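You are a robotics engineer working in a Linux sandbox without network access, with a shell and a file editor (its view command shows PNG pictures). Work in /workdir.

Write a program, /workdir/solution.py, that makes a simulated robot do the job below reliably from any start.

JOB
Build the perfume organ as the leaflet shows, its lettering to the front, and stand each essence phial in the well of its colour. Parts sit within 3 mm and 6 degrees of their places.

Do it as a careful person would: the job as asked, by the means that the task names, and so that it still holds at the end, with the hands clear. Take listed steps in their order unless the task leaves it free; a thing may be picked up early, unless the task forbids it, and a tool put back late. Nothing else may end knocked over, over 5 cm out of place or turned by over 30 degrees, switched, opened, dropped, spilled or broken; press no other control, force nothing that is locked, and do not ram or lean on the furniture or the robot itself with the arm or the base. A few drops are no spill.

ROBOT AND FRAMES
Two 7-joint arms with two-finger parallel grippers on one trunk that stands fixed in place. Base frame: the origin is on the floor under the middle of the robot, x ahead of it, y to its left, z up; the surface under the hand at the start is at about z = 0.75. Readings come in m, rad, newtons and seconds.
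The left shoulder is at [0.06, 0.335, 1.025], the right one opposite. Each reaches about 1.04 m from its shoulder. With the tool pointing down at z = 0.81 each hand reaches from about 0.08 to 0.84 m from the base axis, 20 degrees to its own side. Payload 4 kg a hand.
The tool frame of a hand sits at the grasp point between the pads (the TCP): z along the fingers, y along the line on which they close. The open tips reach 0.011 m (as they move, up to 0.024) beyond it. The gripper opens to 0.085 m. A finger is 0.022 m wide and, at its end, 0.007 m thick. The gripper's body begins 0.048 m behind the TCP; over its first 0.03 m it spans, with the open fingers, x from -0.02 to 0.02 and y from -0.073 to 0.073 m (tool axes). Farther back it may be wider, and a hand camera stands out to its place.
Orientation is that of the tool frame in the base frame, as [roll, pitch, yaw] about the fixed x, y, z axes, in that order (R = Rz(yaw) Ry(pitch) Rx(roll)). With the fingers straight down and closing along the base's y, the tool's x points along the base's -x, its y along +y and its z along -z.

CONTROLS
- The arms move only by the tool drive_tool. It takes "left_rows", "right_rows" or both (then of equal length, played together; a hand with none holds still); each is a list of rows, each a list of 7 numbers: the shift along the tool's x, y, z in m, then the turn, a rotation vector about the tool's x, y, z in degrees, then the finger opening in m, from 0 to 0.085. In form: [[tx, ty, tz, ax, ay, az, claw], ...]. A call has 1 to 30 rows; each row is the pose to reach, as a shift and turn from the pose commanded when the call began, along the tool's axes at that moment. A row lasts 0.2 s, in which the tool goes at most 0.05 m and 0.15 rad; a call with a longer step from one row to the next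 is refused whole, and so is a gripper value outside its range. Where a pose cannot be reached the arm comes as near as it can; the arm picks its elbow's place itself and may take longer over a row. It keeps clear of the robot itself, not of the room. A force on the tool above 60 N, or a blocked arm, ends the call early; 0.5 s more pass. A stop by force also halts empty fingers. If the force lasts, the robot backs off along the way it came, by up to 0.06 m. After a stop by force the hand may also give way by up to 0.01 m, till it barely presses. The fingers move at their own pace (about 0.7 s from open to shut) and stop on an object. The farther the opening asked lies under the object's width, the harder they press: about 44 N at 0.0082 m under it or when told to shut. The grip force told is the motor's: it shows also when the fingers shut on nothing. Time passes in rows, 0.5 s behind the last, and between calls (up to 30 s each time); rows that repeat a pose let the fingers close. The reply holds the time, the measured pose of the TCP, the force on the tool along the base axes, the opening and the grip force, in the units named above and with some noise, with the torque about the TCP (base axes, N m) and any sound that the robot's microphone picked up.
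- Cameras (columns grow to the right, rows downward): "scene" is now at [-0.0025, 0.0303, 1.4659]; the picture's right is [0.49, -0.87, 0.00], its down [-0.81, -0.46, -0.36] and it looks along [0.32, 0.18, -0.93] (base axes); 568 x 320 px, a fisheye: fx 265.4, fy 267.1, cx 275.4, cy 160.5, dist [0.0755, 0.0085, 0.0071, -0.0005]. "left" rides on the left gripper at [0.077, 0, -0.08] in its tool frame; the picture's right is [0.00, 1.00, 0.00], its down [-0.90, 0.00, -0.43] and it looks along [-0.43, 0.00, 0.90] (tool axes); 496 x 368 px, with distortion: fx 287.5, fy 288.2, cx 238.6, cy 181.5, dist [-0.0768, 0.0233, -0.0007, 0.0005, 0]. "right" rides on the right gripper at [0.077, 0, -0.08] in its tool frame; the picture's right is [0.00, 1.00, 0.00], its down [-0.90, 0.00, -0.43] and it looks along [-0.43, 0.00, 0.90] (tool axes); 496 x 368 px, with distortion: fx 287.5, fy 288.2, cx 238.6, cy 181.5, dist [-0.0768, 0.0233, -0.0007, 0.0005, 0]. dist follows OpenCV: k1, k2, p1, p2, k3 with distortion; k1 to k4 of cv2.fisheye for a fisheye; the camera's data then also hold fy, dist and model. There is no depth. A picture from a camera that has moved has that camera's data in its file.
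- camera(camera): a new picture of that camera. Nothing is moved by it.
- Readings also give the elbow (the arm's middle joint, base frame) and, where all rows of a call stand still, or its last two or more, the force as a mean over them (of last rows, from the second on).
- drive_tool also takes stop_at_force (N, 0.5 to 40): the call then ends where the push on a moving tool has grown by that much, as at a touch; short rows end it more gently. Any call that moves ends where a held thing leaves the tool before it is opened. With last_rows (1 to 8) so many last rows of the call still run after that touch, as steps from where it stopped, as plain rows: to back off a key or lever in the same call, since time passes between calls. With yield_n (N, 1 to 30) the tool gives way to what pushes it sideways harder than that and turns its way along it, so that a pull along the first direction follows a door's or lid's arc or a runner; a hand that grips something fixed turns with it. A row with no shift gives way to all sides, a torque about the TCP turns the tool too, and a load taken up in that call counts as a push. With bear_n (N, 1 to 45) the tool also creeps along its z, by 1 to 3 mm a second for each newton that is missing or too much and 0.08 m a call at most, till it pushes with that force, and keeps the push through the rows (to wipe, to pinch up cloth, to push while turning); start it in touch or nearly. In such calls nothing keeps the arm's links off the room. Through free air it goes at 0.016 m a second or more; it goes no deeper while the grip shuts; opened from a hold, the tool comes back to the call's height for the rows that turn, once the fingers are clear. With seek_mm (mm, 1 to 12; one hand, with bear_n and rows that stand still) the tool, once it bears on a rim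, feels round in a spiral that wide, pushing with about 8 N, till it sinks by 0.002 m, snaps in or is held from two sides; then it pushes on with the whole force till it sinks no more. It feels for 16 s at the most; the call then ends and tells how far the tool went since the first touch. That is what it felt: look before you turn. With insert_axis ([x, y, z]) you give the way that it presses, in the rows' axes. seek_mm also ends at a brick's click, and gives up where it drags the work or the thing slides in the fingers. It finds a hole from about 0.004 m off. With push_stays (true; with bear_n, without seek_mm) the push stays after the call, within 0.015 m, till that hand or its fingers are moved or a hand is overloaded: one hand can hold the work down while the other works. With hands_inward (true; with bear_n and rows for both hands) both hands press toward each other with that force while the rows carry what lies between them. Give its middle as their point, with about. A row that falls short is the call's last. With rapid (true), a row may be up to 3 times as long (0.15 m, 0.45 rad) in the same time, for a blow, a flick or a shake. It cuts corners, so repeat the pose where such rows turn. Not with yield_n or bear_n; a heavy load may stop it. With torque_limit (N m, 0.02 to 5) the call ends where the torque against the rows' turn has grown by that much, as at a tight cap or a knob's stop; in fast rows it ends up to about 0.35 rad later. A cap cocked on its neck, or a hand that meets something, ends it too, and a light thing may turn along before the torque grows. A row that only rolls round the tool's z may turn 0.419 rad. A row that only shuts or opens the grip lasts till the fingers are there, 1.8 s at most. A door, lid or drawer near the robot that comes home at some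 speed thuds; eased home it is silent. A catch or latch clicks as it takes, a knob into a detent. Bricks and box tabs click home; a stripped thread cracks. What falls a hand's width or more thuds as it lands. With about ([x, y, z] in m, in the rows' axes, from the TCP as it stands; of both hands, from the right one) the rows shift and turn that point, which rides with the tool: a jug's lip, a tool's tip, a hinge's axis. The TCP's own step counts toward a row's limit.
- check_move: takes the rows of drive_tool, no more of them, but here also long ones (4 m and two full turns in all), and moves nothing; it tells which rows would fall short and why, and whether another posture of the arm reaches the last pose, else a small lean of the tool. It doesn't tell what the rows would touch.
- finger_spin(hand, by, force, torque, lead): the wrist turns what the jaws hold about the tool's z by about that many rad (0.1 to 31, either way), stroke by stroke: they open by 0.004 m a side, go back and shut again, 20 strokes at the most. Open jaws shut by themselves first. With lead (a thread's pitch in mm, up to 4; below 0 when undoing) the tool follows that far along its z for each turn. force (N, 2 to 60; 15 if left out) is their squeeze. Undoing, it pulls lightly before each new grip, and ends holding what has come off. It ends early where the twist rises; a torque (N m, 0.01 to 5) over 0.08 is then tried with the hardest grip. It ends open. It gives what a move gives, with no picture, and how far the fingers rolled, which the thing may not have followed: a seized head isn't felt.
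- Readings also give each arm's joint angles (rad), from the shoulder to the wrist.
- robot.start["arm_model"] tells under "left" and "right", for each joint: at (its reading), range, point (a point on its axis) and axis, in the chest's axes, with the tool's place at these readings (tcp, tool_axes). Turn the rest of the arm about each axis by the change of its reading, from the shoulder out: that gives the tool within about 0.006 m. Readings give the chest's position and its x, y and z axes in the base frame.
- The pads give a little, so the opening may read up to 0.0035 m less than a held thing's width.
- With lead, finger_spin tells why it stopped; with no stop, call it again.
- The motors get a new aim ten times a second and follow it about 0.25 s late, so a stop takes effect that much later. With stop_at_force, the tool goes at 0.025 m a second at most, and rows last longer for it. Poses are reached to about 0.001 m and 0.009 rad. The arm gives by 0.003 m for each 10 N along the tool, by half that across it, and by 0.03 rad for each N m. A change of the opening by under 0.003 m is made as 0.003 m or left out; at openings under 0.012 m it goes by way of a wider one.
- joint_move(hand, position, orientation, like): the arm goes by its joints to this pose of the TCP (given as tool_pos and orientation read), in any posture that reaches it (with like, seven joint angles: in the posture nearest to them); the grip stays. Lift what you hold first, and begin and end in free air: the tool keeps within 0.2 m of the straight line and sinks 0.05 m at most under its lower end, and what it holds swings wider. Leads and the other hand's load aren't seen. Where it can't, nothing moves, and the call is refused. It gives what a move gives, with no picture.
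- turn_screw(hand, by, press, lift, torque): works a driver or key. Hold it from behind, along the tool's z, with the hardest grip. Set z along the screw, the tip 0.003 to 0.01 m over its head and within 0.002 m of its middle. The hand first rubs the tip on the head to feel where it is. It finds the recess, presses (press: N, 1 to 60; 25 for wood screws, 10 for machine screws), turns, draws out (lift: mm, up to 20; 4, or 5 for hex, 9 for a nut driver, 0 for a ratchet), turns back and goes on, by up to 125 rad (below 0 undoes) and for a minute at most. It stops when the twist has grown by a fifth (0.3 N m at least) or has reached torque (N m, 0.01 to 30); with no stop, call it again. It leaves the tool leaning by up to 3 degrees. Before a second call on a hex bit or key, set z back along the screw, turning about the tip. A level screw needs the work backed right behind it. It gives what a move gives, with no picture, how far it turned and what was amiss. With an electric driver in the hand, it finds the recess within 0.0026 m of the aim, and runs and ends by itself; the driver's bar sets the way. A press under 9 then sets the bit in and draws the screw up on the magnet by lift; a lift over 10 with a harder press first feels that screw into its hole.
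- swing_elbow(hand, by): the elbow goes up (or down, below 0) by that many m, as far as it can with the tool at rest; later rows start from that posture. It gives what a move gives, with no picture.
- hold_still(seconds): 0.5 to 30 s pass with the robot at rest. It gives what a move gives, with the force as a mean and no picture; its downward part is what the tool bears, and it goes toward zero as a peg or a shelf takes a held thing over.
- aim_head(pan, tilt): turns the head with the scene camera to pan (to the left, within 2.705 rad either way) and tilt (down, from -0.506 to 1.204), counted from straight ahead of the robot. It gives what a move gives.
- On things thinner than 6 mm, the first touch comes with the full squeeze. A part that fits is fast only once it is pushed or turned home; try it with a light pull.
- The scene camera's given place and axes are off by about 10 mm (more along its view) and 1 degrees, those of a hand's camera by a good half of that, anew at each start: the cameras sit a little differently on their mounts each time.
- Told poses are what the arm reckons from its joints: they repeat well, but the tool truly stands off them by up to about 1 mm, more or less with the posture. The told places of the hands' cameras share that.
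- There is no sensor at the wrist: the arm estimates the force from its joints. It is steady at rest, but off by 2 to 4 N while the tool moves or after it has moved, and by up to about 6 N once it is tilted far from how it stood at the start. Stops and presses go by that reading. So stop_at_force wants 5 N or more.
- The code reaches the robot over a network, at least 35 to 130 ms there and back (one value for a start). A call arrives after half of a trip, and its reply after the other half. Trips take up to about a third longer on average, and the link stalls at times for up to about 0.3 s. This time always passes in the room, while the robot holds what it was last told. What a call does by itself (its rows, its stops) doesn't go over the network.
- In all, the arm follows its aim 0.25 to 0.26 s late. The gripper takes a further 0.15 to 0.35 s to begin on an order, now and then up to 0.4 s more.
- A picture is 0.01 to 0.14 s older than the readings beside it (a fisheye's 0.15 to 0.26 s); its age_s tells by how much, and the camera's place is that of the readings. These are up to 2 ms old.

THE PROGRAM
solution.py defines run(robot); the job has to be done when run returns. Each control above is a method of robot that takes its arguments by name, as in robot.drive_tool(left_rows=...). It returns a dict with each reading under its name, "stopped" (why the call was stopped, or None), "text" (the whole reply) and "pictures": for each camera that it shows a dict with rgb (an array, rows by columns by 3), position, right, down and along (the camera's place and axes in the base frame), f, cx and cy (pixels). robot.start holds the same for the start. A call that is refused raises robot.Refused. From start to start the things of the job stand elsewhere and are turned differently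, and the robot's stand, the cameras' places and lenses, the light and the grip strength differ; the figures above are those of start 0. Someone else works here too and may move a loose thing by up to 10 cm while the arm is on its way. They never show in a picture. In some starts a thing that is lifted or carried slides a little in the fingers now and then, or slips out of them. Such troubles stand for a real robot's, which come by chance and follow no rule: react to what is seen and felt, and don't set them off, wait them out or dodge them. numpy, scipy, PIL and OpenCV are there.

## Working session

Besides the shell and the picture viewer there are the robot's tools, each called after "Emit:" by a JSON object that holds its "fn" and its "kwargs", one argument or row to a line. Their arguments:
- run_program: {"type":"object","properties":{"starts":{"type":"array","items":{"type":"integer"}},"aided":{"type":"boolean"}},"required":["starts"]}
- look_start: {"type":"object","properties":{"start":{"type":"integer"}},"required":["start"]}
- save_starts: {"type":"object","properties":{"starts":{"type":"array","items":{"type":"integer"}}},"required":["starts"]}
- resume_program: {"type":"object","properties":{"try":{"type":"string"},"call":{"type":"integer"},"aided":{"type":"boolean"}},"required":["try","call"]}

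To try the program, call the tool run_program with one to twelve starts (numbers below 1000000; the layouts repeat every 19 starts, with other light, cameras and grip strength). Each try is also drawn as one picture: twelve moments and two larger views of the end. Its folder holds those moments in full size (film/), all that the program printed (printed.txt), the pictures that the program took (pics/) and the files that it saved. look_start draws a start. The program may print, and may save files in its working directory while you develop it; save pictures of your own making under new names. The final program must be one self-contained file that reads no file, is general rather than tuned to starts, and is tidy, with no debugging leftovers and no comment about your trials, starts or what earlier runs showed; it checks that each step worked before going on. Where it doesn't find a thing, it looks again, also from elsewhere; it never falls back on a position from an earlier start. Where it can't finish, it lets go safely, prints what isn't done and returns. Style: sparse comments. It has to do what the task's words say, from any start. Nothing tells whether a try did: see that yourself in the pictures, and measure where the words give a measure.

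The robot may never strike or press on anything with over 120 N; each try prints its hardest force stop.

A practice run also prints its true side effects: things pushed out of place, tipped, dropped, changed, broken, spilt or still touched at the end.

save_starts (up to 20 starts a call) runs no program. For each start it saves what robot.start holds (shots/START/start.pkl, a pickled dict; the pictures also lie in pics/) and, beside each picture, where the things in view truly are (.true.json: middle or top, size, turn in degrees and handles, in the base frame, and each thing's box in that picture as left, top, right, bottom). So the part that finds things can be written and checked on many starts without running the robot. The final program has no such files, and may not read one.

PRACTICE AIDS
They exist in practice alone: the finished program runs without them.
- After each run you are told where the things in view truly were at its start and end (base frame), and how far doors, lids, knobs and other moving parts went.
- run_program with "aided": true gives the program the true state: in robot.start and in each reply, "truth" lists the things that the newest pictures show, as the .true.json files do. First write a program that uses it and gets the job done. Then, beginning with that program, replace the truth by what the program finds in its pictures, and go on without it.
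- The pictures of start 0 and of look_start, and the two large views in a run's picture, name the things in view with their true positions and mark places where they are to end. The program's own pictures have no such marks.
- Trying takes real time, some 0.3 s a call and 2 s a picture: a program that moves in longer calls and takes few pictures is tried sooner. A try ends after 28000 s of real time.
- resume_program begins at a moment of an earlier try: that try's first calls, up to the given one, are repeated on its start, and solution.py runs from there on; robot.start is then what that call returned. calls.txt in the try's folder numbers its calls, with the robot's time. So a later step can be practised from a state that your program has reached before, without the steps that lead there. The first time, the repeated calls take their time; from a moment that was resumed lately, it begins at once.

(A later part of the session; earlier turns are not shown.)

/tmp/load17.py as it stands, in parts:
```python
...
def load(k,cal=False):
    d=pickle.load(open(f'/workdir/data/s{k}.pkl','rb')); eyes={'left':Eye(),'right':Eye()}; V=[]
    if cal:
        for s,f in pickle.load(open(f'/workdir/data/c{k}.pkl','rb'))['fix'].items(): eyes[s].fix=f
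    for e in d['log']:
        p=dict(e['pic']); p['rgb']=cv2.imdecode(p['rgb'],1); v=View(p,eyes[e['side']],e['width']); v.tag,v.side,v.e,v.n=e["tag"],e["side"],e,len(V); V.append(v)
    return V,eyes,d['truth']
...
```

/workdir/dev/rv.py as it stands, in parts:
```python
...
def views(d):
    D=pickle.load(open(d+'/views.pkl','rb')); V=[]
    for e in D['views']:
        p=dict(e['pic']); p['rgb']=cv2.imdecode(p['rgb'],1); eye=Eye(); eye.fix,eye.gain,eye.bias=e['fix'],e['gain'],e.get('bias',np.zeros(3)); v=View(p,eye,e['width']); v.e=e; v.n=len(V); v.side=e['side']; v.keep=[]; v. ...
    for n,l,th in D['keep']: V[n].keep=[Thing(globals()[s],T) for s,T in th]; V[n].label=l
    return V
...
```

View /workdir/v/a.png

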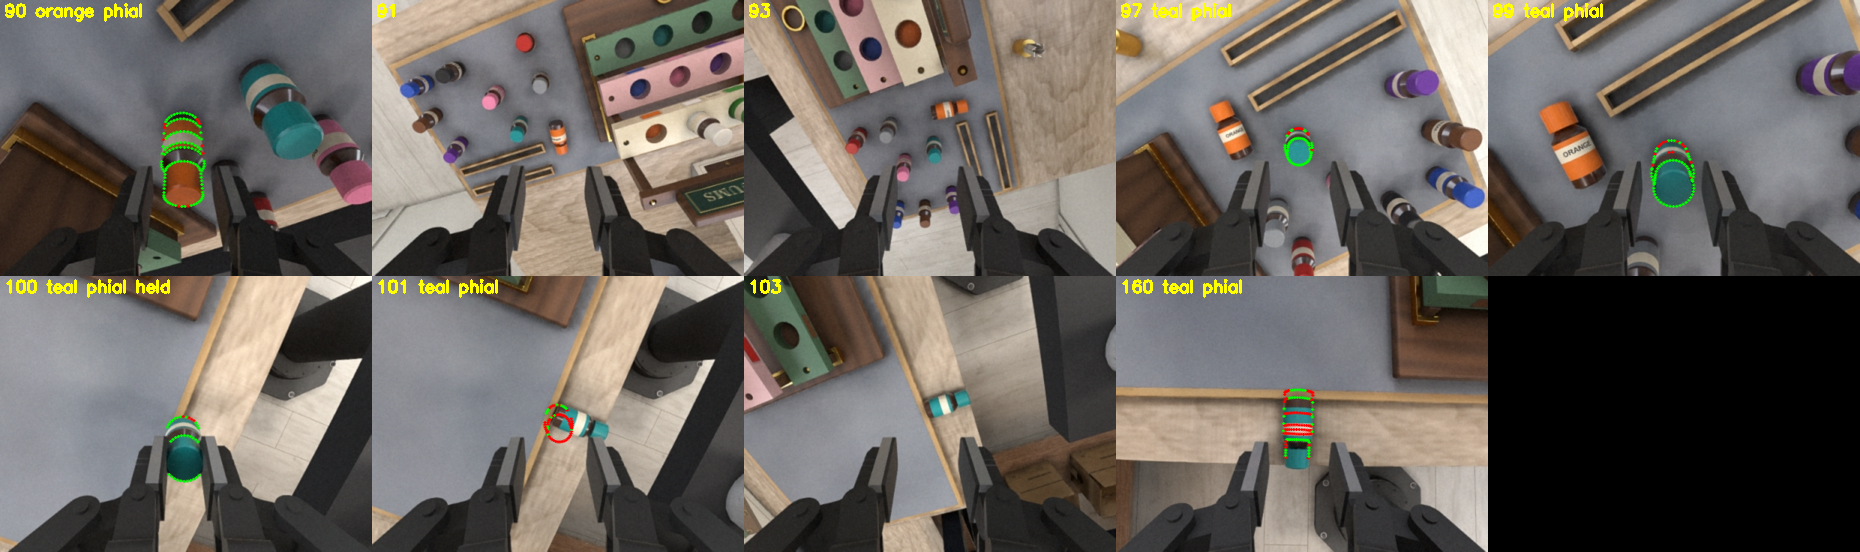

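```bash
cd /workdir && cat src/d_search.py src/e_scene.py
```

```text
# ---------------------------------------------------------------- searching the table

CELL = 0.0025
LOOSE = (0.01, 0.01, 0.006, 0.05, 0.05, 0.05)
TABLE = (0.12, 0.92, -0.54, 0.70)       # the region searched: x from, x to, y from, y to


def around(T, reach):
    x, y = T[:2, 3]
    return x - reach, x + reach, y - reach, y + reach


def level_plane(views, z, xs, ys):
    """For each view: where the cells of the level plane z lie in it, and how freely it sees them."""
    grid = np.stack(np.broadcast_arrays(xs[:, None], ys, z), -1)
    coarse = cv2.resize(grid, (len(ys) // 2, len(xs) // 2), interpolation=cv2.INTER_AREA)
    for view in views:
        uv = cv2.resize(np.float32(view.project(coarse)), (len(ys), len(xs)))
        inside = view.inside(uv, 4)
        if inside.any():
            yield view, uv, inside * view.sample(uv, view.free)[..., 0]


def edge_map(views, z, xs, ys):
    """Edge strength and direction (as a doubled angle) on the level plane z, over all views."""
    total, seen = np.zeros((len(xs), len(ys), 2), np.float32), np.full((len(xs), len(ys)), 0.1, np.float32)
    for view, uv, free in level_plane(views, z, xs, ys):
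        flat = cv2.GaussianBlur(view.sample(cv2.resize(uv, None, fx=2, fy=2)), (0, 0), 0.7)
        gx, gy = (cv2.Sobel(flat, -1, a, 1 - a, scale=1 / 8) for a in (0, 1))
        xx, yy, xy, light = (cv2.transform(a, np.ones((1, 3))) for a in (gx * gx, gy * gy, gx * gy, flat))
        edges = cv2.merge([a / (xx + yy + 20 + 0.25 * light) for a in (xx - yy, 2 * xy)])
        total += cv2.resize(edges, (len(ys), len(xs)), interpolation=cv2.INTER_AREA) * free[..., None]
        seen += free
    return cv2.split(total / np.maximum(seen, min(len(views), 3))[..., None])


def tint_map(views, z, xs, ys, tint):
    total, seen = np.zeros((len(xs), len(ys)), np.float32), np.full((len(xs), len(ys)), 0.1, np.float32)
    for view, uv, free in level_plane(views, z, xs, ys):
        total += view.sample(uv, view.likeness(tint))[..., 0] * free
        seen += free
    return total / seen


def scan(shape, rest, views, region, yaws):
    """The likely poses, best first and with their scores, of a shape that rests like pose rest on a level face."""
    above = rest[:3, 3] + [1e-3, 0, 10]
    rows = shape.contour(apply(inverse(rest), above))
    points, tangents = apply(rest, rows[:, :3]), rows[:, 3:6] @ rest[:3, :3].T
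    keep = np.flatnonzero((abs(tangents[:, 2]) < 0.75) & ~hidden(Thing(shape, rest), points, above, -0.3 * MM))
    keep = keep[np.linspace(0, len(keep) - 1, min(len(keep), 90)).astype(int)]
    points, tangents, core = points[keep], tangents[keep], apply(rest, shape.core)
    pad = int(norm(np.vstack([points, core])[:, :2]).max() / CELL) + 2
    nx, ny = (2 * int((b - a) / CELL / 2) for a, b in (region[:2], region[2:]))
    xs, ys = (start + CELL * np.arange(-pad, n + pad) for start, n in ((region[0], nx), (region[2], ny)))

    def layers(points, make, *more):
        levels = np.round(points[:, 2] / 0.005)
        maps = {k: make(views, points[levels == k, 2].mean(), xs, ys, *more) for k in set(levels)}
        return [maps[k] for k in levels]

    def gather(points, maps, weights):
        total = np.zeros((nx, ny), np.float32)
        for (i, j, _), part, weight in zip(np.round(points / CELL).astype(int) + pad, maps, weights):
            cv2.scaleAdd(part[i:i + nx, j:j + ny], weight / len(points), total, total)
        return total

    (along, askew), tints = zip(*layers(points, edge_map)), layers(core, tint_map, shape.tint)
    best, best_yaw = np.zeros((nx, ny), np.float32), np.zeros((nx, ny))
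    for yaw in yaws:
        R = turn(Z, yaw).T
        doubled = 2 * (np.arctan2(tangents[:, 1], tangents[:, 0]) + np.radians(yaw + 90))
        score = gather(points @ R, along, np.cos(doubled)) + gather(points @ R, askew, np.sin(doubled))
        if len(core):
            score *= np.clip(gather(core @ R, tints, np.ones(len(core))) / 0.45, 0.2, 1) ** 2
        best_yaw[score > best] = yaw
        best = np.maximum(best, score)
    peaks = np.argwhere((best == cv2.dilate(best, np.ones((5, 5)))) & (best > 0.03))
    return [(best[i, j], pose([xs[i + pad], ys[j + pad], 0], turn(Z, best_yaw[i, j])) @ rest)
            for i, j in sorted(peaks, key=lambda at: -best[tuple(at)])[:100]]


def colours(thing, views, others):
    """The hue at each of the thing's marks, or NaN where no picture shows it."""
    found = []
    for points, facing, least in thing.shape.marks:
        points, facing = apply(thing.T, points), thing.T[:3, :3] @ facing
        seen = [view.colour(points, others) for view in views if unit(view.T[:3, 3] - points.mean(0)) @ facing >= least]
        seen = [colour for colour in seen if colour is not None]
        found.append(np.median(hue(seen), 0) if seen else [np.nan] * 3)
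    return np.reshape(found, (-1, 3))


def base_near(view, near, height):
    """The base's fit to one picture alone, as a list of one or none; the camera may be well off along its view."""
    yaws = yaw_of(near) + np.arange(-4, 5, 2)
    hits = [T for up in (0, -0.01, 0.01, -0.02, 0.02)
            for _, T in scan(BASE, pose((height + up) * Z), [view], around(near, 0.04), yaws)[:2]]
    fits = sorted((fit(BASE, T, [view], [], LOOSE) for T in hits), key=merit)
    return [found for found in fits[-1:] if found.support > 0.85 and found.count > 120]


def find_base(views, height):
    """The base's pose by the picture that shows it best, or None; only its ring tells which way round it is."""
    hits = [(score, view, T) for view in views for score, T in scan(BASE, pose(height * Z), [view], TABLE, range(0, 360, 2))[:2]]
    ways = np.eye(4), shifted(HALF_TURN, 2 * CHANNEL_Y * MM * Y)
    fits = [found for _, view, T in sorted(hits, key=lambda hit: -hit[0])[:5] for way in ways
            for found in base_near(view, T @ way, height) if found.count > 180]
    return max(fits, key=merit).T if fits else None


def calibrate(eye, base, views):
    """Solves for the camera's mount and the base's pose by the base and the finger tips; returns how many views agree."""
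    wobble = np.diag(np.square([0.2 * MM] * 3 + [0.0007] * 3))
    for stray in (0.035, 0.015, 0.006, 0.006):
        H = np.diag(1 / np.square([0.008] * 3 + [0.02] * 3 + [0.1, 0.1, 0.1, 0.002, 0.002, 1]))
        g = H @ np.r_[offset(np.eye(4), eye.fix), offset(level(base.T), base.T)]
        agreeing = 0
        for view, seen in views.items():
            found = fit(base.shape, view.T @ seen, [view], [], LOOSE, reaches=(3, 2))
            views[view] = inverse(view.T) @ found.T
            if found.support < 0.75 or found.count < 80 or norm(offset(base.T, found.T)[:2]) > stray:
                continue
            agreeing += 1
            # How the base seems to move as the mount does, in the base's axes.
            A = adjoint(inverse(views[view]))
            W = np.linalg.inv(np.linalg.inv(found.information) + A @ wobble @ A.T)
            J = np.hstack([A, -np.eye(6)])
            H += J.T @ W @ J
            g += J.T @ W @ offset(base.T, found.T)
            tips = fit(view.hand.shape, view.tool, [view], [], [0.005] * 3 + [1e-5] * 3, reaches=(8, 4, 2))
            if tips.support > 0.8:
                J = np.hstack([adjoint(inverse(view.tool) @ view.T)[:3], np.zeros((3, 6))]) / (0.5 * MM)
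                H += J.T @ J
                g += J.T @ offset(view.tool, tips.T)[:3] / (0.5 * MM)
        step = -np.linalg.solve(H, g)
        eye.fix, base.T = nudged(eye.fix, step[:6]), nudged(base.T, step[6:])
    return agreeing

# ---------------------------------------------------------------- what stands where

BASE, CHEEK, TIER, CREST = base_shape(), cheek_shape(), tier_shape(), crest_shape()
PHIAL, POT, LEAFLET = phial_shape(), pot_shape(), leaflet_shape()
SHAPES = (BASE, LEAFLET, CHEEK, TIER, CREST, PHIAL, POT)
STANDING = (0.004, 0.004, 0.001, 0.004, 0.004, 0.03)
FLAT = (0.004, 0.004, 0.003, 0.0005, 0.0005, 0.03)
MAT = 0.009                     # how far the mat under the base stands above the table
LEDGES = 0.0185 + 0.016 * np.arange(7)      # about these heights the organ has faces that things can land on


class Part(Thing):
    """A thing of the job: the hues of its marks, its seat on another part, and what must be in place before it."""

    def __init__(self, name, shape, hues=(), on=None, seat=(0, 0, 0), needs=()):
        super().__init__(shape, None, name)
        self.last = None        # its pose before it went missing
        self.lead = None        # while it is missing: a point where something like it was glimpsed
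        self.snag = 0.0         # the height at which the finger tips have met something beside it
        self.hues, self.on, self.seat, self.needs = np.reshape(hues, (-1, 3)), on, pose(np.array(seat) * MM), needs

    @property
    def home(self):
        return self.on.T @ self.seat

    @property
    def ready(self):
        return self.on is not None and self.on.T is not None and all(part.placed for part in self.needs)

    @property
    def placed(self):
        if self.on is None or self.T is None or self.on.T is None:
            return False
        D = inverse(self.home) @ self.T
        return norm(D[:3, 3]) < 3 * MM and lean_of(D) < 4.5 and (abs(yaw_of(D)) < 4.5 or not self.shape.period)

    def mismatch(self, hues):
        """How far these hues are from the part's own; about 1 is usual."""
        costs = np.minimum((((hues - self.hues) / (0.13, 0.15, 0.3)) ** 2).mean(1), 12)
        return np.nanmean(costs) if np.isfinite(costs).any() else 3.0 * len(costs)


def askew(shape, T):
    """Poses near T, with one end or side raised."""
    size = np.ptp(shape.corners, axis=0)
    turns = [turn(axis, sign * min(np.degrees(0.01 / length), 8)) for axis, length in ((X, size[1]), (Y, size[0]))
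             for sign in (-1, 1)]
    return [T, shifted(T, 0.01 * Z)] + [shifted(T @ pose(R=R), up * Z) for R in turns for up in (0, 0.005)]


@functools.lru_cache(maxsize=None)
def carcass(parts):
    """The base with these parts in their seats, as one shape; till both cheeks stand, the board's edges count too."""
    s = base_shape()
    for part in parts:
        s.join(part.shape, part.seat[:3, 3])
    if len(parts) < 2:
        for out, half, length in ((Y, 109.85, 130), (-Y, 109.85, 130), (X, 134.7, 105), (-X, 134.7, 105)):
            middle, along = half * out + BOARD * Z, length * np.cross(Z, out)
            s.arris(middle - along, middle + along, 2, out, Z)
    return s


class Scene:
    def __init__(self):
        self.level = 0.759
        self.base, self.leaflet = Part('base', BASE), Part('leaflet', LEAFLET, [DARK_WOOD[0]])
        seats = [(0, CHANNEL_Y + (front + back) / 2, BOARD + top) for front, back, top in STEPS]
        cheeks = [Part(f'{side} cheek', CHEEK, [DARK_WOOD[0]], self.base, (x, CHANNEL_Y, BOARD))
                  for side, x in (('left', -SPAN), ('right', SPAN))]
        tiers = [Part(name, TIER, [COLOURS[name]] + [COLOURS[well] - 0.6 * Z for well in wells], self.base, seat, cheeks)
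                 for (name, wells), seat in zip(ROWS.items(), seats)]
        crest = Part('crest', CREST, [PLATE, CREST_BACK], self.base, seats[3], cheeks)
        phials = [Part(f'{well} phial', PHIAL, [COLOURS[well]], tier, (x, 0, WELL_FLOOR), [tier])
                  for tier in tiers[::-1] for x, well in zip(WELLS, ROWS[tier.name])]
        pot = Part('strip pot', POT, [AMBER[0], PAPER], self.base, (0, RING_Y, BOARD))
        self.steps = [cheeks, *([tier] for tier in tiers), [crest], phials, [pot]]
        self.parts = [part for step in self.steps for part in step]
        self.things = [self.base, self.leaflet, *self.parts]

    def known(self, *but):
        return [thing for thing in self.things if thing.T is not None and thing not in but]

    def missing(self, shape=None):
        return [thing for thing in self.things if thing.T is None and shape in (None, thing.shape)]

    def bears(self, part):
        return any(other.placed and part in other.needs for other in self.parts)

    def put(self, thing, T):
        """Gives a thing a new pose, or None if it is gone; what is seated on it goes along."""
        for part in self.parts:
            if part.on is thing and part.placed:
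                self.put(part, None if T is None else T @ inverse(thing.T) @ part.T)
        thing.T, thing.last = T, thing.T

    def body(self, thing):
        """The shape by which a thing is measured, for the base with the frame built on it; and the other things."""
        built = tuple(part for part in self.parts if part.on is thing and part.shape in (CHEEK, TIER) and part.placed)
        return carcass(built) if thing is self.base else thing.shape, self.known(thing, *built)

    def shown(self, thing, view):
        shape, others = self.body(thing)
        return view.sees(apply(thing.T, shape.inner), others).mean() > (0.4 if thing is self.base else 0.6)

    def confirm(self, thing, views, hands=()):
        """The thing's pose by these pictures, or None if they show that it is no longer about where it was."""
        shape, others = self.body(thing)
        others += hands
        found = refit(shape, thing.T, views, others, STANDING, LOOSE, askew(shape, thing.T))
        if lean_of(inverse(thing.T) @ found.T) > 5:
            found = refit(shape, found.T, views, others, STANDING, LOOSE, askew(shape, found.T))
        if found.count < 10:
            return thing.T
        hues = colours(Thing(thing.shape, found.T), views, others)
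        alike = found.support > 0.62 or np.isnan(hues).all() or thing.mismatch(hues) < 6
        dbg('  confirm', thing.name, [v.n for v in views], '%.2f %.2f' % (found.support, found.weakest), found.count, 'hue %.1f' % thing.mismatch(hues), change(thing.T, found.T) * 1000)  # DBG
        keep(views[-1], thing.name, [Thing(thing.shape, found.T)], others)  # DBG
        return found.T if alike and found.support > 0.8 * thing.shape.least and found.weakest > 0.22 else None

    def review(self, views, region=TABLE):
        """Brings all that these pictures show well up to date."""
        for thing in sorted(self.things, key=lambda thing: thing.shape is not CHEEK):
            buried = thing.shape is CHEEK and self.bears(thing)
            if thing.T is not None and thing is not self.leaflet and not buried:
                if sum(self.shown(thing, view) for view in views) > 1:
                    self.put(thing, self.confirm(thing, views))
                    if thing.placed and not thing.shape.period:
                        thing.T = thing.home
        self.search(views, region)

    def search(self, views, region=TABLE):
        """Looks for all missing things: first standing on the table or in a seat, then as they may have fallen."""
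        table, ledges = [self.level - MAT / 2], self.level + LEDGES
        for thing in self.things:
            thing.lead = None
        for shape in filter(self.missing, SHAPES):
            fits = self.in_seats(shape, views) + self.resting(shape, shape.rests[0], table, views, region)
            for part, found in self.identify(shape, fits, views).items():
                part.T = found.T
        for shape in filter(self.missing, SHAPES[2:]):
            fits = [found for rest in shape.rests[1:] for found in self.resting(shape, rest, table, views, region)]
            plain = sum(found.support > 0.68 for found in self.identify(shape, fits, views).values())
            if plain < len(self.missing(shape)) and self.base.T is not None:
                fits += [found for rest in shape.rests
                         for found in self.resting(shape, rest, ledges, views, around(self.base.T, 0.15))]
            for part, found in self.identify(shape, fits, views).items():
                part.T = found.T
        # The cheeks are alike: each is named after the channel that it stands in.
        a, b = self.steps[0]
        if a.ready and any(T is not None and norm((T - home)[:3, 3]) < 0.02 for T, home in ((a.T, b.home), (b.T, a.home))):
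            a.T, a.last, b.T, b.last = b.T, b.last, a.T, a.last

    def in_seats(self, shape, views):
        known = self.known()
        return [refit(shape, part.home, views, known, STANDING, LOOSE, askew(shape, part.home))
                for part in self.parts if part.shape is shape and part.ready and not part.placed]

    def resting(self, shape, rest, heights, views, region):
        """Fits of the shape where it may rest like this at about one of these heights."""
        known, fits, R = self.known(), [], rest[:3, :3]
        yaws = range(0, max(shape.period, 1), 2) if rest is shape.rests[0] else range(0, 360, 2 if shape.period else 6)
        hits = sorted((hit for z in heights for hit in scan(shape, shifted(rest, z * Z), views, region, yaws)),
                      key=lambda hit: -hit[0])
        free = (T for _, T in hits if not Thing(shape, shifted(T, MAT / 2 * Z)).clashes(known))
        for T in itertools.islice(free, len(self.missing(shape)) + 6):
            found = max((fit(shape, shifted(T, Z * up), views, known, LOOSE) for up in (-MAT / 2, MAT / 2)),
                        key=lambda f: f.support)
            if found.support > 0.42:
                found = fit(shape, found.T, views, known, LOOSE)
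            flat = turn(Z, yaw_of(found.T[:3, :3] @ R.T)) @ R
            flat = fit(shape, pose(Thing(shape, found.T).middle - flat @ shape.ball[0], flat), views, known, FLAT)
            fits.append(flat if flat.support > found.support - 0.05 else found)
        fits.sort(key=merit, reverse=True)
        if shape.period and sum(found.support > 0.68 for found in fits) < len(self.missing(shape)):
            fits[:4] = [polish(shape, found, views, known, LOOSE) for found in fits[:4]]
        return [found for found in fits
                if not Thing(shape, found.T).clashes(known) and bottom(shape, found.T) > self.level - 2.5 * MAT]

    def identify(self, shape, fits, views):
        """Tells by the colours which fit is which missing part, and which way round."""
        wanted, known, chosen = self.missing(shape), self.known(), {}
        alike = [other for other in known if other.shape is shape]
        for found in sorted(fits, key=lambda found: (found.support > shape.least, merit(found)), reverse=True):
            thing = Thing(shape, found.T)
            if found.support > 0.38 and found.count > 30 and not thing.clashes(alike + list(chosen)):
                chosen[thing] = found
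        costs, turned = np.zeros((len(wanted), len(chosen))), {}
        for j, (thing, found) in enumerate(chosen.items()):
            others = known + [other for other in chosen if other is not thing and chosen[other].support > shape.least]
            ways = [T for twin in shape.twins for T in [thing.T @ twin] if abs(lean_of(T) - lean_of(thing.T)) < 60]
            hues = [colours(Thing(shape, T), views, others) for T in ways]
            for i, part in enumerate(wanted):
                cost = [part.mismatch(seen) for seen in hues]
                costs[i, j], turned[i, j] = min(cost), found._replace(T=ways[np.argmin(cost)])
                if min(cost) < 2.5 and part.lead is None:
                    part.lead = thing.middle
                if found.support < shape.least or shape.period == 180 and np.ptp(cost) < 0.8:
                    costs[i, j] = np.inf
        pairs = zip(*linear_sum_assignment(np.minimum(costs, 2.5) + 0.1 * np.arange(len(chosen))))
        pairs = list(pairs); [dbg('  found', wanted[i].name, '%.2f hue %.1f lean %.0f' % (turned[i, j].support, costs[i, j], lean_of(turned[i, j].T)), turned[i, j].T[:3, 3] * 1000) for i, j in pairs if costs[i, j] < 2.5]  # DBG
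        return {wanted[i]: turned[i, j] for i, j in pairs if costs[i, j] < 2.5}


class Room:
    """The known things, and where the missing ones last stood, as obstacles."""

    def __init__(self, scene, *but, hands=()):
        ghosts = [Thing(thing.shape, thing.last) for thing in scene.missing() if thing.last is not None and thing not in but]
        self.things = scene.known(*but) + ghosts + list(hands)
        self.cloud = np.vstack([np.zeros((0, 3))] + [apply(thing.T, thing.shape.skin) for thing in self.things])
        unseen = ghosts + [Thing(thing.shape, shifted(thing.shape.rests[0], scene.level * Z)) for thing in scene.missing()]
        self.floor = max([scene.level + STRIPS_TOP * MM] + [apply(thing.T, thing.shape.corners)[:, 2].max() for thing in unseen])

    def gap(self, shape, T):
        return shape.distance(apply(inverse(T), self.cloud))

    def screened(self, points, T):
        """The share of the points that something hides from the camera of a hand at pose T."""
        eye = apply(T, MOUNT[:3, 3])
        near = [thing for thing in self.things if norm(thing.middle - eye) < thing.shape.ball[1] + 0.2]
        return np.any([np.zeros(len(points))] + [hidden(thing, points, eye, 2 * MM) for thing in near], 0).mean()

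    def leeway(self, shape, T):
        """The gap, also to whatever may have come to stand on the table unseen."""
        return min(apply(T, shape.corners)[:, 2].min() - self.floor, self.gap(shape, T))
```

```bash
cd /workdir && cat src/c_vision.py; sed -n 1,92p src/a_geom.py
```

```text
# ---------------------------------------------------------------- pictures and model fitting

MOUNT = pose([0.077, 0, -0.08], turn(Y, -25.48) @ turn(Z, 90))      # a hand camera in its tool's frame


def camera_pose(picture):
    u, _, vt = np.linalg.svd(np.column_stack([picture['right'], picture['down'], picture['along']]))
    return pose(picture['position'], u @ vt)


def hue(rgb):
    r, g, b = np.moveaxis(np.log(np.asarray(rgb) + 8), -1, 0)
    return np.stack([r - g, b - g, (r + g + b) / 3], -1)


def likeness(rgb, tint):
    return np.exp(-0.5 * (((hue(rgb) - tint[0]) / tint[1]) ** 2).sum(-1))


class Eye:
    """What is known about one hand camera: its true mount, the error of its told place and its colour gains."""

    def __init__(self):
        self.fix, self.bias = np.eye(4), np.zeros(3)
        self.gain = np.ones(3)


class View:
    def __init__(self, picture, eye, width):
        self.eye, self.told = eye, shifted(camera_pose(picture), eye.bias)
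        self.tool = self.told @ inverse(MOUNT)
        self.rgb = cv2.GaussianBlur(picture['rgb'].astype(np.float32), (0, 0), 0.6)
        self.focal = np.array([picture['f'], picture['fy']])
        self.centre = np.array([picture['cx'], picture['cy']])
        self.dist = picture['dist']
        self.hand = Thing(hand_shape(width, with_camera=False), self.tool)
        self.tints = {}

    @property
    def T(self):
        return self.told @ self.eye.fix

    def project(self, points):
        q = apply(inverse(self.T), points)
        depth = np.maximum(q[..., 2], 1e-6)
        x, y = np.clip(q[..., 0] / depth, -2, 2), np.clip(q[..., 1] / depth, -2, 2)
        k1, k2, p1, p2, k3 = self.dist
        r = x * x + y * y
        bent = np.stack([x * k + 2 * p1 * x * y + p2 * (r + 2 * x * x),
                         y * k + p1 * (r + 2 * y * y) + 2 * p2 * x * y], -1)
        return bent * self.focal + self.centre

    def inside(self, uv, margin=3):
        height, width = self.rgb.shape[:2]
        return ((uv >= margin) & (uv <= [width - 1 - margin, height - 1 - margin])).all(-1)

    def sample(self, uv, image=None):
        uv = np.float32(uv)
        grid = uv.reshape(len(uv), -1, 2)
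        out = cv2.remap(self.rgb if image is None else image, grid, None, cv2.INTER_LINEAR,
                        borderMode=cv2.BORDER_REPLICATE)
        return out.reshape(*uv.shape[:-1], -1)

    def free(self):
        """1 where the picture is not taken up by the hand."""
        height, width = self.rgb.shape[:2]
        rays = (np.mgrid[2:width:4, 2:height:4].T.reshape(-1, 2) - self.centre) / self.focal
        rays *= 1 - self.dist[0] * (rays ** 2).sum(1, keepdims=True)
        covered = hidden(self.hand, apply(self.T, 0.3 * np.c_[rays, np.ones(len(rays))]), self.T[:3, 3], 3 * MM)
        return cv2.resize(np.float32(~covered).reshape(height // 4, -1), (width, height))

    def likeness(self, tint):
        if tint not in self.tints:
            self.tints[tint] = np.float32(likeness(self.rgb * self.eye.gain, tint))
        return self.tints[tint]

    def colour(self, points, others=()):
        """The median colour at those of the points that it sees, or None."""
        points = points[self.sees(points, others)]
        return np.median(self.sample(self.project(points)), 0) * self.eye.gain if len(points) > 2 else None

    def sees(self, points, others=(), own=None):
        ok = self.inside(self.project(points))
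        if not ok.any():
            return ok
        eye, inside = self.T[:3, 3], points[ok]
        middle = inside.mean(0)
        way, girth = unit(eye - middle), norm(inside - middle).max()
        covered = hidden(own, inside, eye, -0.3 * MM) if own else np.zeros(len(inside), bool)
        for thing in others if own and own.shape is self.hand.shape else [self.hand, *others]:
            if norm(np.cross(thing.middle - eye, way)) < girth + thing.shape.ball[1]:
                covered |= hidden(thing, inside, eye, 1.5 * MM)
        ok[ok] = ~covered
        return ok


def hidden(thing, points, eye, grow):
    """Which lines of sight from the points to the eye pass through the thing."""
    back = inverse(thing.T)
    start = apply(back, points)
    way = apply(back, eye) - start
    way[abs(way) < 1e-9] = 1e-9
    hit = np.zeros(len(start), bool)
    for lo, hi, is_round in thing.shape.solids:
        a, b = (lo - grow - start) / way, (hi + grow - start) / way
        enter = np.maximum(np.minimum(a, b).max(1), 0)
        leave = np.minimum(np.maximum(a, b).min(1), 1)
        through = enter < leave
        if is_round:
            t = np.clip(-(start * way)[:, :2].sum(1) / (way ** 2)[:, :2].sum(1), enter, leave)
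            through &= norm((start + t[:, None] * way)[:, :2]) < hi[0] + grow
        hit |= through
    return hit


class Matches:
    """The picture's edge nearest to each visible edge sample of a thing, within reach pixels."""

    def __init__(self, view, thing, others, reach):
        self.view = view
        rows = thing.shape.contour(apply(inverse(thing.T), view.T[:3, 3]))
        world = apply(thing.T, rows[:, :3])
        R = thing.T[:3, :3]
        uv = view.project(world)
        tangent = view.project(world + MM * rows[:, 3:6] @ R.T) - uv
        keep = view.sees(world, others, thing) & (norm(tangent) > 0.25 * view.focal[0] * MM / norm(world - view.T[:3, 3]))
        rows, world, uv, tangent = rows[keep], world[keep], uv[keep], unit(tangent[keep])
        self.index = np.flatnonzero(keep)
        self.points, self.normal = rows[:, :3], tangent[:, ::-1] * [1, -1]
        self.found, self.weight = uv, np.zeros(len(uv))
        if not len(uv):
            return
        steps = np.arange(-reach - 1, reach + 1.01, 0.5)
        across = uv[:, None] + steps[:, None] * self.normal[:, None]
        profile = sum(view.sample(across + k * tangent[:, None]) for k in (-1, 0, 1)) / 3
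        slope = profile[:, 2:] - profile[:, :-2]
        strength = norm(slope) / np.sqrt(profile.mean((1, 2))[:, None] / 120 + 0.15)
        sign = np.sign(((view.project(world + MM * rows[:, 6:] @ R.T) - uv) * self.normal).sum(1))
        sign[norm(rows[:, 6:]) == 0] = 0
        left, mid, right = strength[:, :-2], strength[:, 1:-1], strength[:, 2:]
        peak = (mid >= left) & (mid > right) & (sign[:, None] * slope[:, 1:-1, 1] >= 0)
        best = np.argmax(peak * np.sqrt(mid) * np.exp(-0.5 * (steps[2:-2] / reach) ** 2), 1)
        at = np.arange(len(uv)), best
        shift = 0.25 * (right[at] - left[at]) / np.maximum(2 * mid[at] - left[at] - right[at], 1e-6)
        self.found = uv + (steps[2:-2][best] + shift * peak[at])[:, None] * self.normal
        self.weight = peak[at] * np.clip((mid[at] - 3) / 9, 0, 1)

    def linearise(self, T):
        """Pixel errors at pose T, the samples' places, and how the errors grow as those move."""
        world = apply(T, self.points)
        uv = self.view.project(world)
        slope = np.stack([((self.view.project(world + 1e-5 * e) - uv) * self.normal).sum(1) for e in (X, Y, Z)], 1)
        return ((uv - self.found) * self.normal).sum(1), world, slope / 1e-5


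# support: the share of the visible edge samples that the pictures confirm; weakest: that for its worst axis
Fit = collections.namedtuple('Fit', 'T support weakest count information')
WIDE = (8, 5, 3, 2, 2)


def jacobian(T, world, slope):
    local = slope @ T[:3, :3]
    return np.hstack([local, np.cross(apply(inverse(T), world), local)])


def fit(shape, start, views, others, spread, frame=None, reaches=(5, 3, 2, 2)):
    """Moves a shape onto its edges; spread says how freely, along and about the axes of frame or the base's."""
    thing = Thing(shape, start)
    A = adjoint(inverse(pose(start[:3, 3]) if frame is None else frame) @ start)
    stiffness = A.T @ np.diag(1 / np.square(spread)) @ A
    views = [view for view in views if view.inside(view.project(apply(start, shape.inner))).any()]
    for reach in reaches:
        matches = [m for m in (Matches(view, thing, others, reach) for view in views) if len(m.points)]
        for scale in (0.5 * reach, 0.3 * reach, 0.2 * reach):
            H, g = stiffness.copy(), stiffness @ offset(start, thing.T)
            for m in matches:
                error, world, slope = m.linearise(thing.T)
                J, w = jacobian(thing.T, world, slope), m.weight / (1 + (error / scale) ** 2)
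                H += J.T @ (J * w[:, None])
                g += J.T @ (w * error)
            thing.T = nudged(thing.T, -np.linalg.solve(H, g))
    good, count, firm, whole = 0, 0, np.zeros(2), np.full(2, 1e-9)
    for m in matches:
        error, _, slope = m.linearise(thing.T)
        confirmed, bearing = m.weight * (abs(error) < 0.9), (unit(slope) @ thing.T[:3, :2]) ** 4
        good, count = good + confirmed.sum(), count + len(error)
        firm, whole = firm + confirmed @ bearing, whole + bearing.sum(0)
    return Fit(thing.T, good / max(count, 1), (firm / whole).min(), count, H)


def merit(found):
    return (found.support - 0.4) * found.count


def polish(shape, found, views, others, spread):
    """Shakes a middling fit out of a false hold."""
    kicks = np.eye(6)[[0, 0, 1, 1, 2, 5]] * np.c_[[0.0035, 0.007, 0.0035, 0.007, 0.004, 0.035]]
    for _ in range(3 if 0.36 < found.support < 0.68 else 0):
        best = max((fit(shape, moved(found.T, kick), views, others, spread) for kick in (*kicks, *-kicks)), key=merit)
        if best.support < found.support + 0.02:
            break
        found = best
    return found


def refit(shape, T, views, others, firm, loose, guesses, frame=None):
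    """The fit close to T, unless one of the other guesses leads to a plainly better one."""
    kept = fit(shape, T, views, others, firm, frame, WIDE)
    if kept.support > 0.75 and kept.weakest > 0.45:
        return kept
    other = max((fit(shape, guess, views, others, loose, frame, WIDE) for guess in guesses), key=merit)
    dbg('   refit', *['| %.2f %.2f %d %s' % (f.support, f.weakest, f.count, offset(T, f.T) * 1000) for f in (kept, other)])  # DBG
    gain = max(other.support - kept.support, (other.weakest - kept.weakest) / 2.5)
    plain = gain > np.interp(other.count, (200, 800), (0.2, 0.1))
    return other if plain and other.support > max(0.65, kept.support) else kept
"""Builds the perfume organ of the leaflet and stands each phial in the well of its colour."""
import collections
import functools
import itertools

import cv2
import numpy as np
from scipy.optimize import linear_sum_assignment
from scipy.spatial.transform import Rotation

MM = 0.001
X, Y, Z = np.eye(3)


# ---------------------------------------------------------------- poses

def pose(p=(0, 0, 0), R=np.eye(3)):
    T = np.eye(4)
    T[:3, :3], T[:3, 3] = R, p
    return T


def turn(axis, degrees):
    return Rotation.from_rotvec(np.multiply(axis, np.radians(degrees))).as_matrix()


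def rotvec(R):
    return Rotation.from_matrix(R[:3, :3]).as_rotvec()


def inverse(T):
    return pose(-T[:3, :3].T @ T[:3, 3], T[:3, :3].T)


def apply(T, points):
    return np.asarray(points) @ T[:3, :3].T + T[:3, 3]


def shifted(T, by):
    return pose(T[:3, 3] + by, T[:3, :3])


def nudged(T, delta):
    """T after a small shift and turn along its own axes."""
    return T @ pose(delta[:3], Rotation.from_rotvec(delta[3:]).as_matrix())


def offset(A, B):
    """The nudge that takes pose A to pose B."""
    D = inverse(A) @ B
    return np.r_[D[:3, 3], rotvec(D)]


def moved(T, delta):
    """T after a small shift and turn along the base axes."""
    return pose(T[:3, 3] + delta[:3], Rotation.from_rotvec(delta[3:]).as_matrix() @ T[:3, :3])


def change(A, B):
    """The move that takes pose A to pose B."""
    return np.r_[B[:3, 3] - A[:3, 3], rotvec(B[:3, :3] @ A[:3, :3].T)]


def adjoint(T):
    """Turns a nudge of pose T into the same nudge told in the frame that T is given in."""
    R = T[:3, :3]
    return np.block([[R, np.cross(T[:3, 3], R.T).T], [0 * R, R]])


def yaw_of(T):
    return np.degrees(np.arctan2(T[1, 0], T[0, 0]))


def lean_of(T):
    return np.degrees(np.arccos(np.clip(T[2, 2], -1, 1)))


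def level(T):
    return pose(T[:3, 3], turn(Z, yaw_of(T)))


def wrap(degrees):
    return (degrees + 180) % 360 - 180


def unit(v):
    return v / np.maximum(np.linalg.norm(v, axis=-1, keepdims=True), 1e-12)


def norm(v):
    return np.linalg.norm(v, axis=-1)
```

```bash
cd /workdir && grep -h "NOTE SHORT" runs/*/log.txt | sed 's/.*(row [0-9]*: //; s/;.*//' | sort | uniq -c; grep -l "NOTE SHORT" runs/*/log.txt; cat > dev/t_w1.py <<'EOF'
import pickle,glob,numpy as np
import matplotlib; matplotlib.use('Agg'); import matplotlib.pyplot as plt
f,ax=plt.subplots(1,2,figsize=(15,7))
for p in sorted(glob.glob('runs/0[34]*/views.pkl')):
    try: d=pickle.load(open(p,'rb'))
    except Exception as e: continue
    W=np.array([np.r_[v['told'][:3,3]-0.3*v['told'][:3,2],1 if v['side']=='left' else -1] for v in d['views']])
    c='r' if 'start121' in p else 'b'
    ax[0].plot(W[:,1]*W[:,3],W[:,0],c+'.',ms=6 if c=='r' else 2); ax[1].plot(W[:,2],W[:,0],c+'.',ms=6 if c=='r' else 2)
ax[0].grid(); ax[1].grid(); ax[0].set_xlabel('y own side'); ax[1].set_xlabel('z'); plt.tight_layout(); plt.savefig('v/a.png',dpi=70)
EOF
python3 dev/t_w1.py
```

```text
      7 the arm would meet the other arm
      1 the arm would meet the robot's body
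runs/040_start121/log.txtTraceback (most recent call last):
  File "/workdir/dev/t_w1.py", line 2, in <module>
    import matplotlib; matplotlib.use('Agg'); import matplotlib.pyplot as plt
    ^^^^^^^^^^^^^^^^^
ModuleNotFoundError: No module named 'matplotlib'
```

```bash
cd /workdir && cat > dev/t_w1.py <<'EOF'
import pickle,glob,numpy as np
A=[]
for p in sorted(glob.glob('runs/0[234]*/views.pkl')):
    try: d=pickle.load(open(p,'rb'))
    except Exception as e: continue
    try: W=np.array([np.r_[v['told'][:3,3]-0.3*v['told'][:3,2],1 if v['side']=='left' else -1] for v in d['views']])
    except Exception: continue
    if not len(W): continue
    W[:,1]*=W[:,3]; A.append(W)
    if 'start121' in p: print('121',W[-1].round(3))
A=np.vstack(A); print(len(A))
for y in np.arange(-0.5,0.7,0.05):
    m=(A[:,1]>=y)&(A[:,1]<y+0.05)
    if m.any():
        B=A[m][np.argsort(A[m,0])[:4]]; print('%.2f'%y,m.sum(),[(round(b[0],3),round(b[2],2)) for b in B.tolist()])
EOF
python3 dev/t_w1.py; python3 - <<'EOF'
import pickle,numpy as np
np.set_printoptions(precision=3,suppress=True)
d=pickle.load(open('/workdir/runs/040_start121/views.pkl','rb'))
for c in d['calls']:
    if c[0] in list(range(447,454))+list(range(508,518)): print(c[0],c[1],c[3],c[4][3])
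s=pickle.load(open('/workdir/shots/0/start.pkl','rb')); print(np.array(s['arm_model']['right']['point']))
EOF
```

```text
121 [ 0.152 -0.32   1.105 -1.   ]
10296
-0.35 1 [(0.152, 1.11)]
-0.30 39 [(0.17, 1.09), (0.171, 1.14), (0.171, 1.07), (0.171, 1.07)]
-0.25 96 [(0.194, 1.14), (0.194, 1.19), (0.194, 1.12), (0.201, 1.14)]
-0.20 357 [(0.197, 1.03), (0.197, 1.0), (0.198, 1.07), (0.21, 1.09)]
-0.15 680 [(0.124, 0.98), (0.125, 0.98), (0.125, 0.96), (0.125, 0.96)]
-0.10 728 [(0.124, 0.98), (0.125, 0.98), (0.125, 0.96), (0.125, 0.98)]
-0.05 1014 [(0.107, 1.1), (0.108, 1.08), (0.109, 1.14), (0.176, 1.13)]
-0.00 1000 [(0.244, 1.35), (0.244, 1.35), (0.245, 1.35), (0.261, 1.37)]
0.05 845 [(0.193, 1.25), (0.235, 1.22), (0.236, 1.17), (0.236, 1.19)]
0.10 843 [(0.163, 1.25), (0.163, 1.25), (0.164, 1.25), (0.195, 1.25)]
0.15 956 [(0.255, 1.25), (0.256, 1.25), (0.257, 1.37), (0.258, 1.37)]
0.20 596 [(0.189, 1.28), (0.189, 1.28), (0.191, 1.28), (0.218, 1.31)]
0.25 986 [(0.257, 1.37), (0.257, 1.37), (0.258, 1.37), (0.259, 1.37)]
0.30 691 [(0.25, 1.32), (0.27, 1.25), (0.294, 1.28), (0.305, 1.25)]
0.35 456 [(0.238, 1.25), (0.301, 1.12), (0.304, 1.12), (0.312, 1.1)]
0.40 398 [(0.268, 1.25), (0.292, 1.15), (0.293, 1.1), (0.294, 1.14)]
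0.45 30 [(0.286, 1.1), (0.286, 1.1), (0.286, 1.08), (0.286, 1.15)]
0.50 229 [(0.277, 1.37), (0.277, 1.37), (0.278, 1.37), (0.278, 1.37)]
0.55 128 [(0.42, 1.42), (0.42, 1.42), (0.42, 1.42), (0.42, 1.42)]
0.60 120 [(0.278, 1.37), (0.278, 1.37), (0.279, 1.37), (0.279, 1.37)]
0.65 103 [(0.439, 1.37), (0.439, 1.37), (0.439, 1.37), (0.44, 1.37)]
447 drive_tool None [0.4467, 0.1252, 0.9319]
448 camera None None
449 drive_tool None [0.3396, 0.2688, 0.8951]
450 drive_tool None [0.4466, 0.1251, 0.9325]
451 drive_tool None [0.3182, 0.2977, 0.8899]
452 drive_tool None [0.4482, 0.1259, 0.9325]
453 drive_tool None [0.4607, -0.095, 0.8964]
508 camera None None
509 drive_tool None [0.4193, -0.5587, 1.1215]
510 drive_tool None [0.4192, -0.5584, 1.1217]
511 drive_tool None [0.3097, 0.2828, 0.8767]
512 drive_tool None [0.3042, 0.3206, 0.8469]
513 drive_tool None [0.3045, 0.3202, 0.8468]
514 camera None None
515 drive_tool None [0.3048, 0.3198, 0.877]
516 drive_tool None [0.304, 0.3198, 0.8467]
517 drive_tool None [0.3034, 0.3203, 0.8775]
[[ 0.06  -0.33  -0.128]
 [ 0.057 -0.335  0.   ]
 [ 0.121 -0.379  0.196]
 [ 0.185 -0.414  0.393]
 [ 0.335 -0.27   0.381]
 [ 0.414 -0.199  0.373]
 [ 0.414 -0.199  0.206]]
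```

```bash
cd /workdir && cat dev/rv.py; ls dev | head -100 | tr '\n' ' '; grep -n "def phial_shape" -A32 src/b_shapes.py
```

```text
# usage: rv.py run_dir out n n n ...  : overlays of the logged views
exec(open('/workdir/dev/load.py').read())
def views(d):
    D=pickle.load(open(d+'/views.pkl','rb')); V=[]
    for e in D['views']:
        p=dict(e['pic']); p['rgb']=cv2.imdecode(p['rgb'],1); eye=Eye(); eye.fix,eye.gain,eye.bias=e['fix'],e['gain'],e.get('bias',np.zeros(3)); v=View(p,eye,e['width']); v.e=e; v.n=len(V); v.side=e['side']; v.keep=[]; v.label=''; V.append(v)
    for n,l,th in D['keep']: V[n].keep=[Thing(globals()[s],T) for s,T in th]; V[n].label=l
    return V
def scene_of(v):
    S=Scene()
    for t in S.things: t.T=v.e['world'][t.name]
    return S
if __name__=='__main__':
    V=views(sys.argv[1]); s=float(sys.argv[2]); ns=[int(a) for a in sys.argv[3:]]
    mont([overlay(V[n],V[n].keep,s) for n in ns],'/workdir/v/a.png',max(1,min(len(ns),int(4/s))),labels=['%d %s'%(n%len(V),V[n].label) for n in ns])
ba.py base0.py cal_l11.pkl cal_l6.pkl cal_l7.pkl cal_r11.pkl cal_r6.pkl cal_r7.pkl ck.py collect.py crop.py dbg.py drop.py ends.py held_ds.py hl.py load.py meas.py mk.sh mont.py ortho.py rv.py src_v15 src_v16 src_v17 src_v18 src_v19 src_v20 stat.py state.py sub.py sum.sh t1.py t2.py t3.py t4.py t5.py t6.py t7.py t_board.py t_cal.py t_cal2.py t_cal3.py t_cal4.py t_chan.py t_ck.py t_ck2.py t_ck3.py t_crest.py t_crest2.py t_crest3.py t_crest4.py t_crest5.py t_drop.py t_fing.py t_h1.py t_h2.py t_h3.py t_h4.py t_h5.py t_h6.py t_h7.py t_h8.py t_pin.py t_pl.py t_plan.py t_pot.py t_pot2.py t_r1.py t_r2.py t_r3.py t_ring.py t_route.py t_s2.py t_s3.py t_scan.py t_search.py t_seat.py t_unwrap.py t_w1.py t_x.py x1.py x2.py x_servo.py 252:def phial_shape():
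253-    s = Shape(0, 0.52)
254-    s.drum(10, 42, PHIAL_TOP - 1)
255-    s.drum(12.5, 0.8, 36)
256-    for z, above in ((7.4, 0), (20.2, 1), (30.1, -1), (33.9, 0)):
257-        s.band(12.5, z, above)
258-    s.mark(ring(2.5, 8, PHIAL_TOP - 4))
259-    for lean in TOPPLED:
260-        s.lies(turn(X, lean))
261-    return s
262-
263-
264-def pot_shape():
265-    s = Shape(0, 0.6)
266-    s.drum(12, 0, POT_TOP)
267-    s.circle(0, 0, POT_TOP, 12)
268-    s.rod(9.5, POT_TOP, STRIPS_TOP)
269-    s.paint(np.vstack([ring(8, 8, 9), ring(8, 8, 18)]), AMBER)
270-    s.mark(s.core / MM)
271-    s.mark([(x, 0, z) for x in (-3, 0, 3) for z in (42, 48, 54, 60)], Y, 50)
272-    s.twins.append(pose(POT_TOP * MM * Z, turn(Y, 180)))
273-    for lean in TOPPLED:
274-        s.lies(turn(X, lean))
275-    return s
276-
277-
278-def leaflet_shape():
279-    s = Shape(360, 0.55)
280-    s.box(-225, 225, 0, 305, -6, 0)
281-    s.outline(-210, 210, 0, 300, 0, 0, 12)
282-    for y in (95, 184, 270):
283-        s.line((-200, y, 0), (200, y, 0), step=12)
284-    s.outline(109, 193, 13, 81, 0, -1, 3)
```

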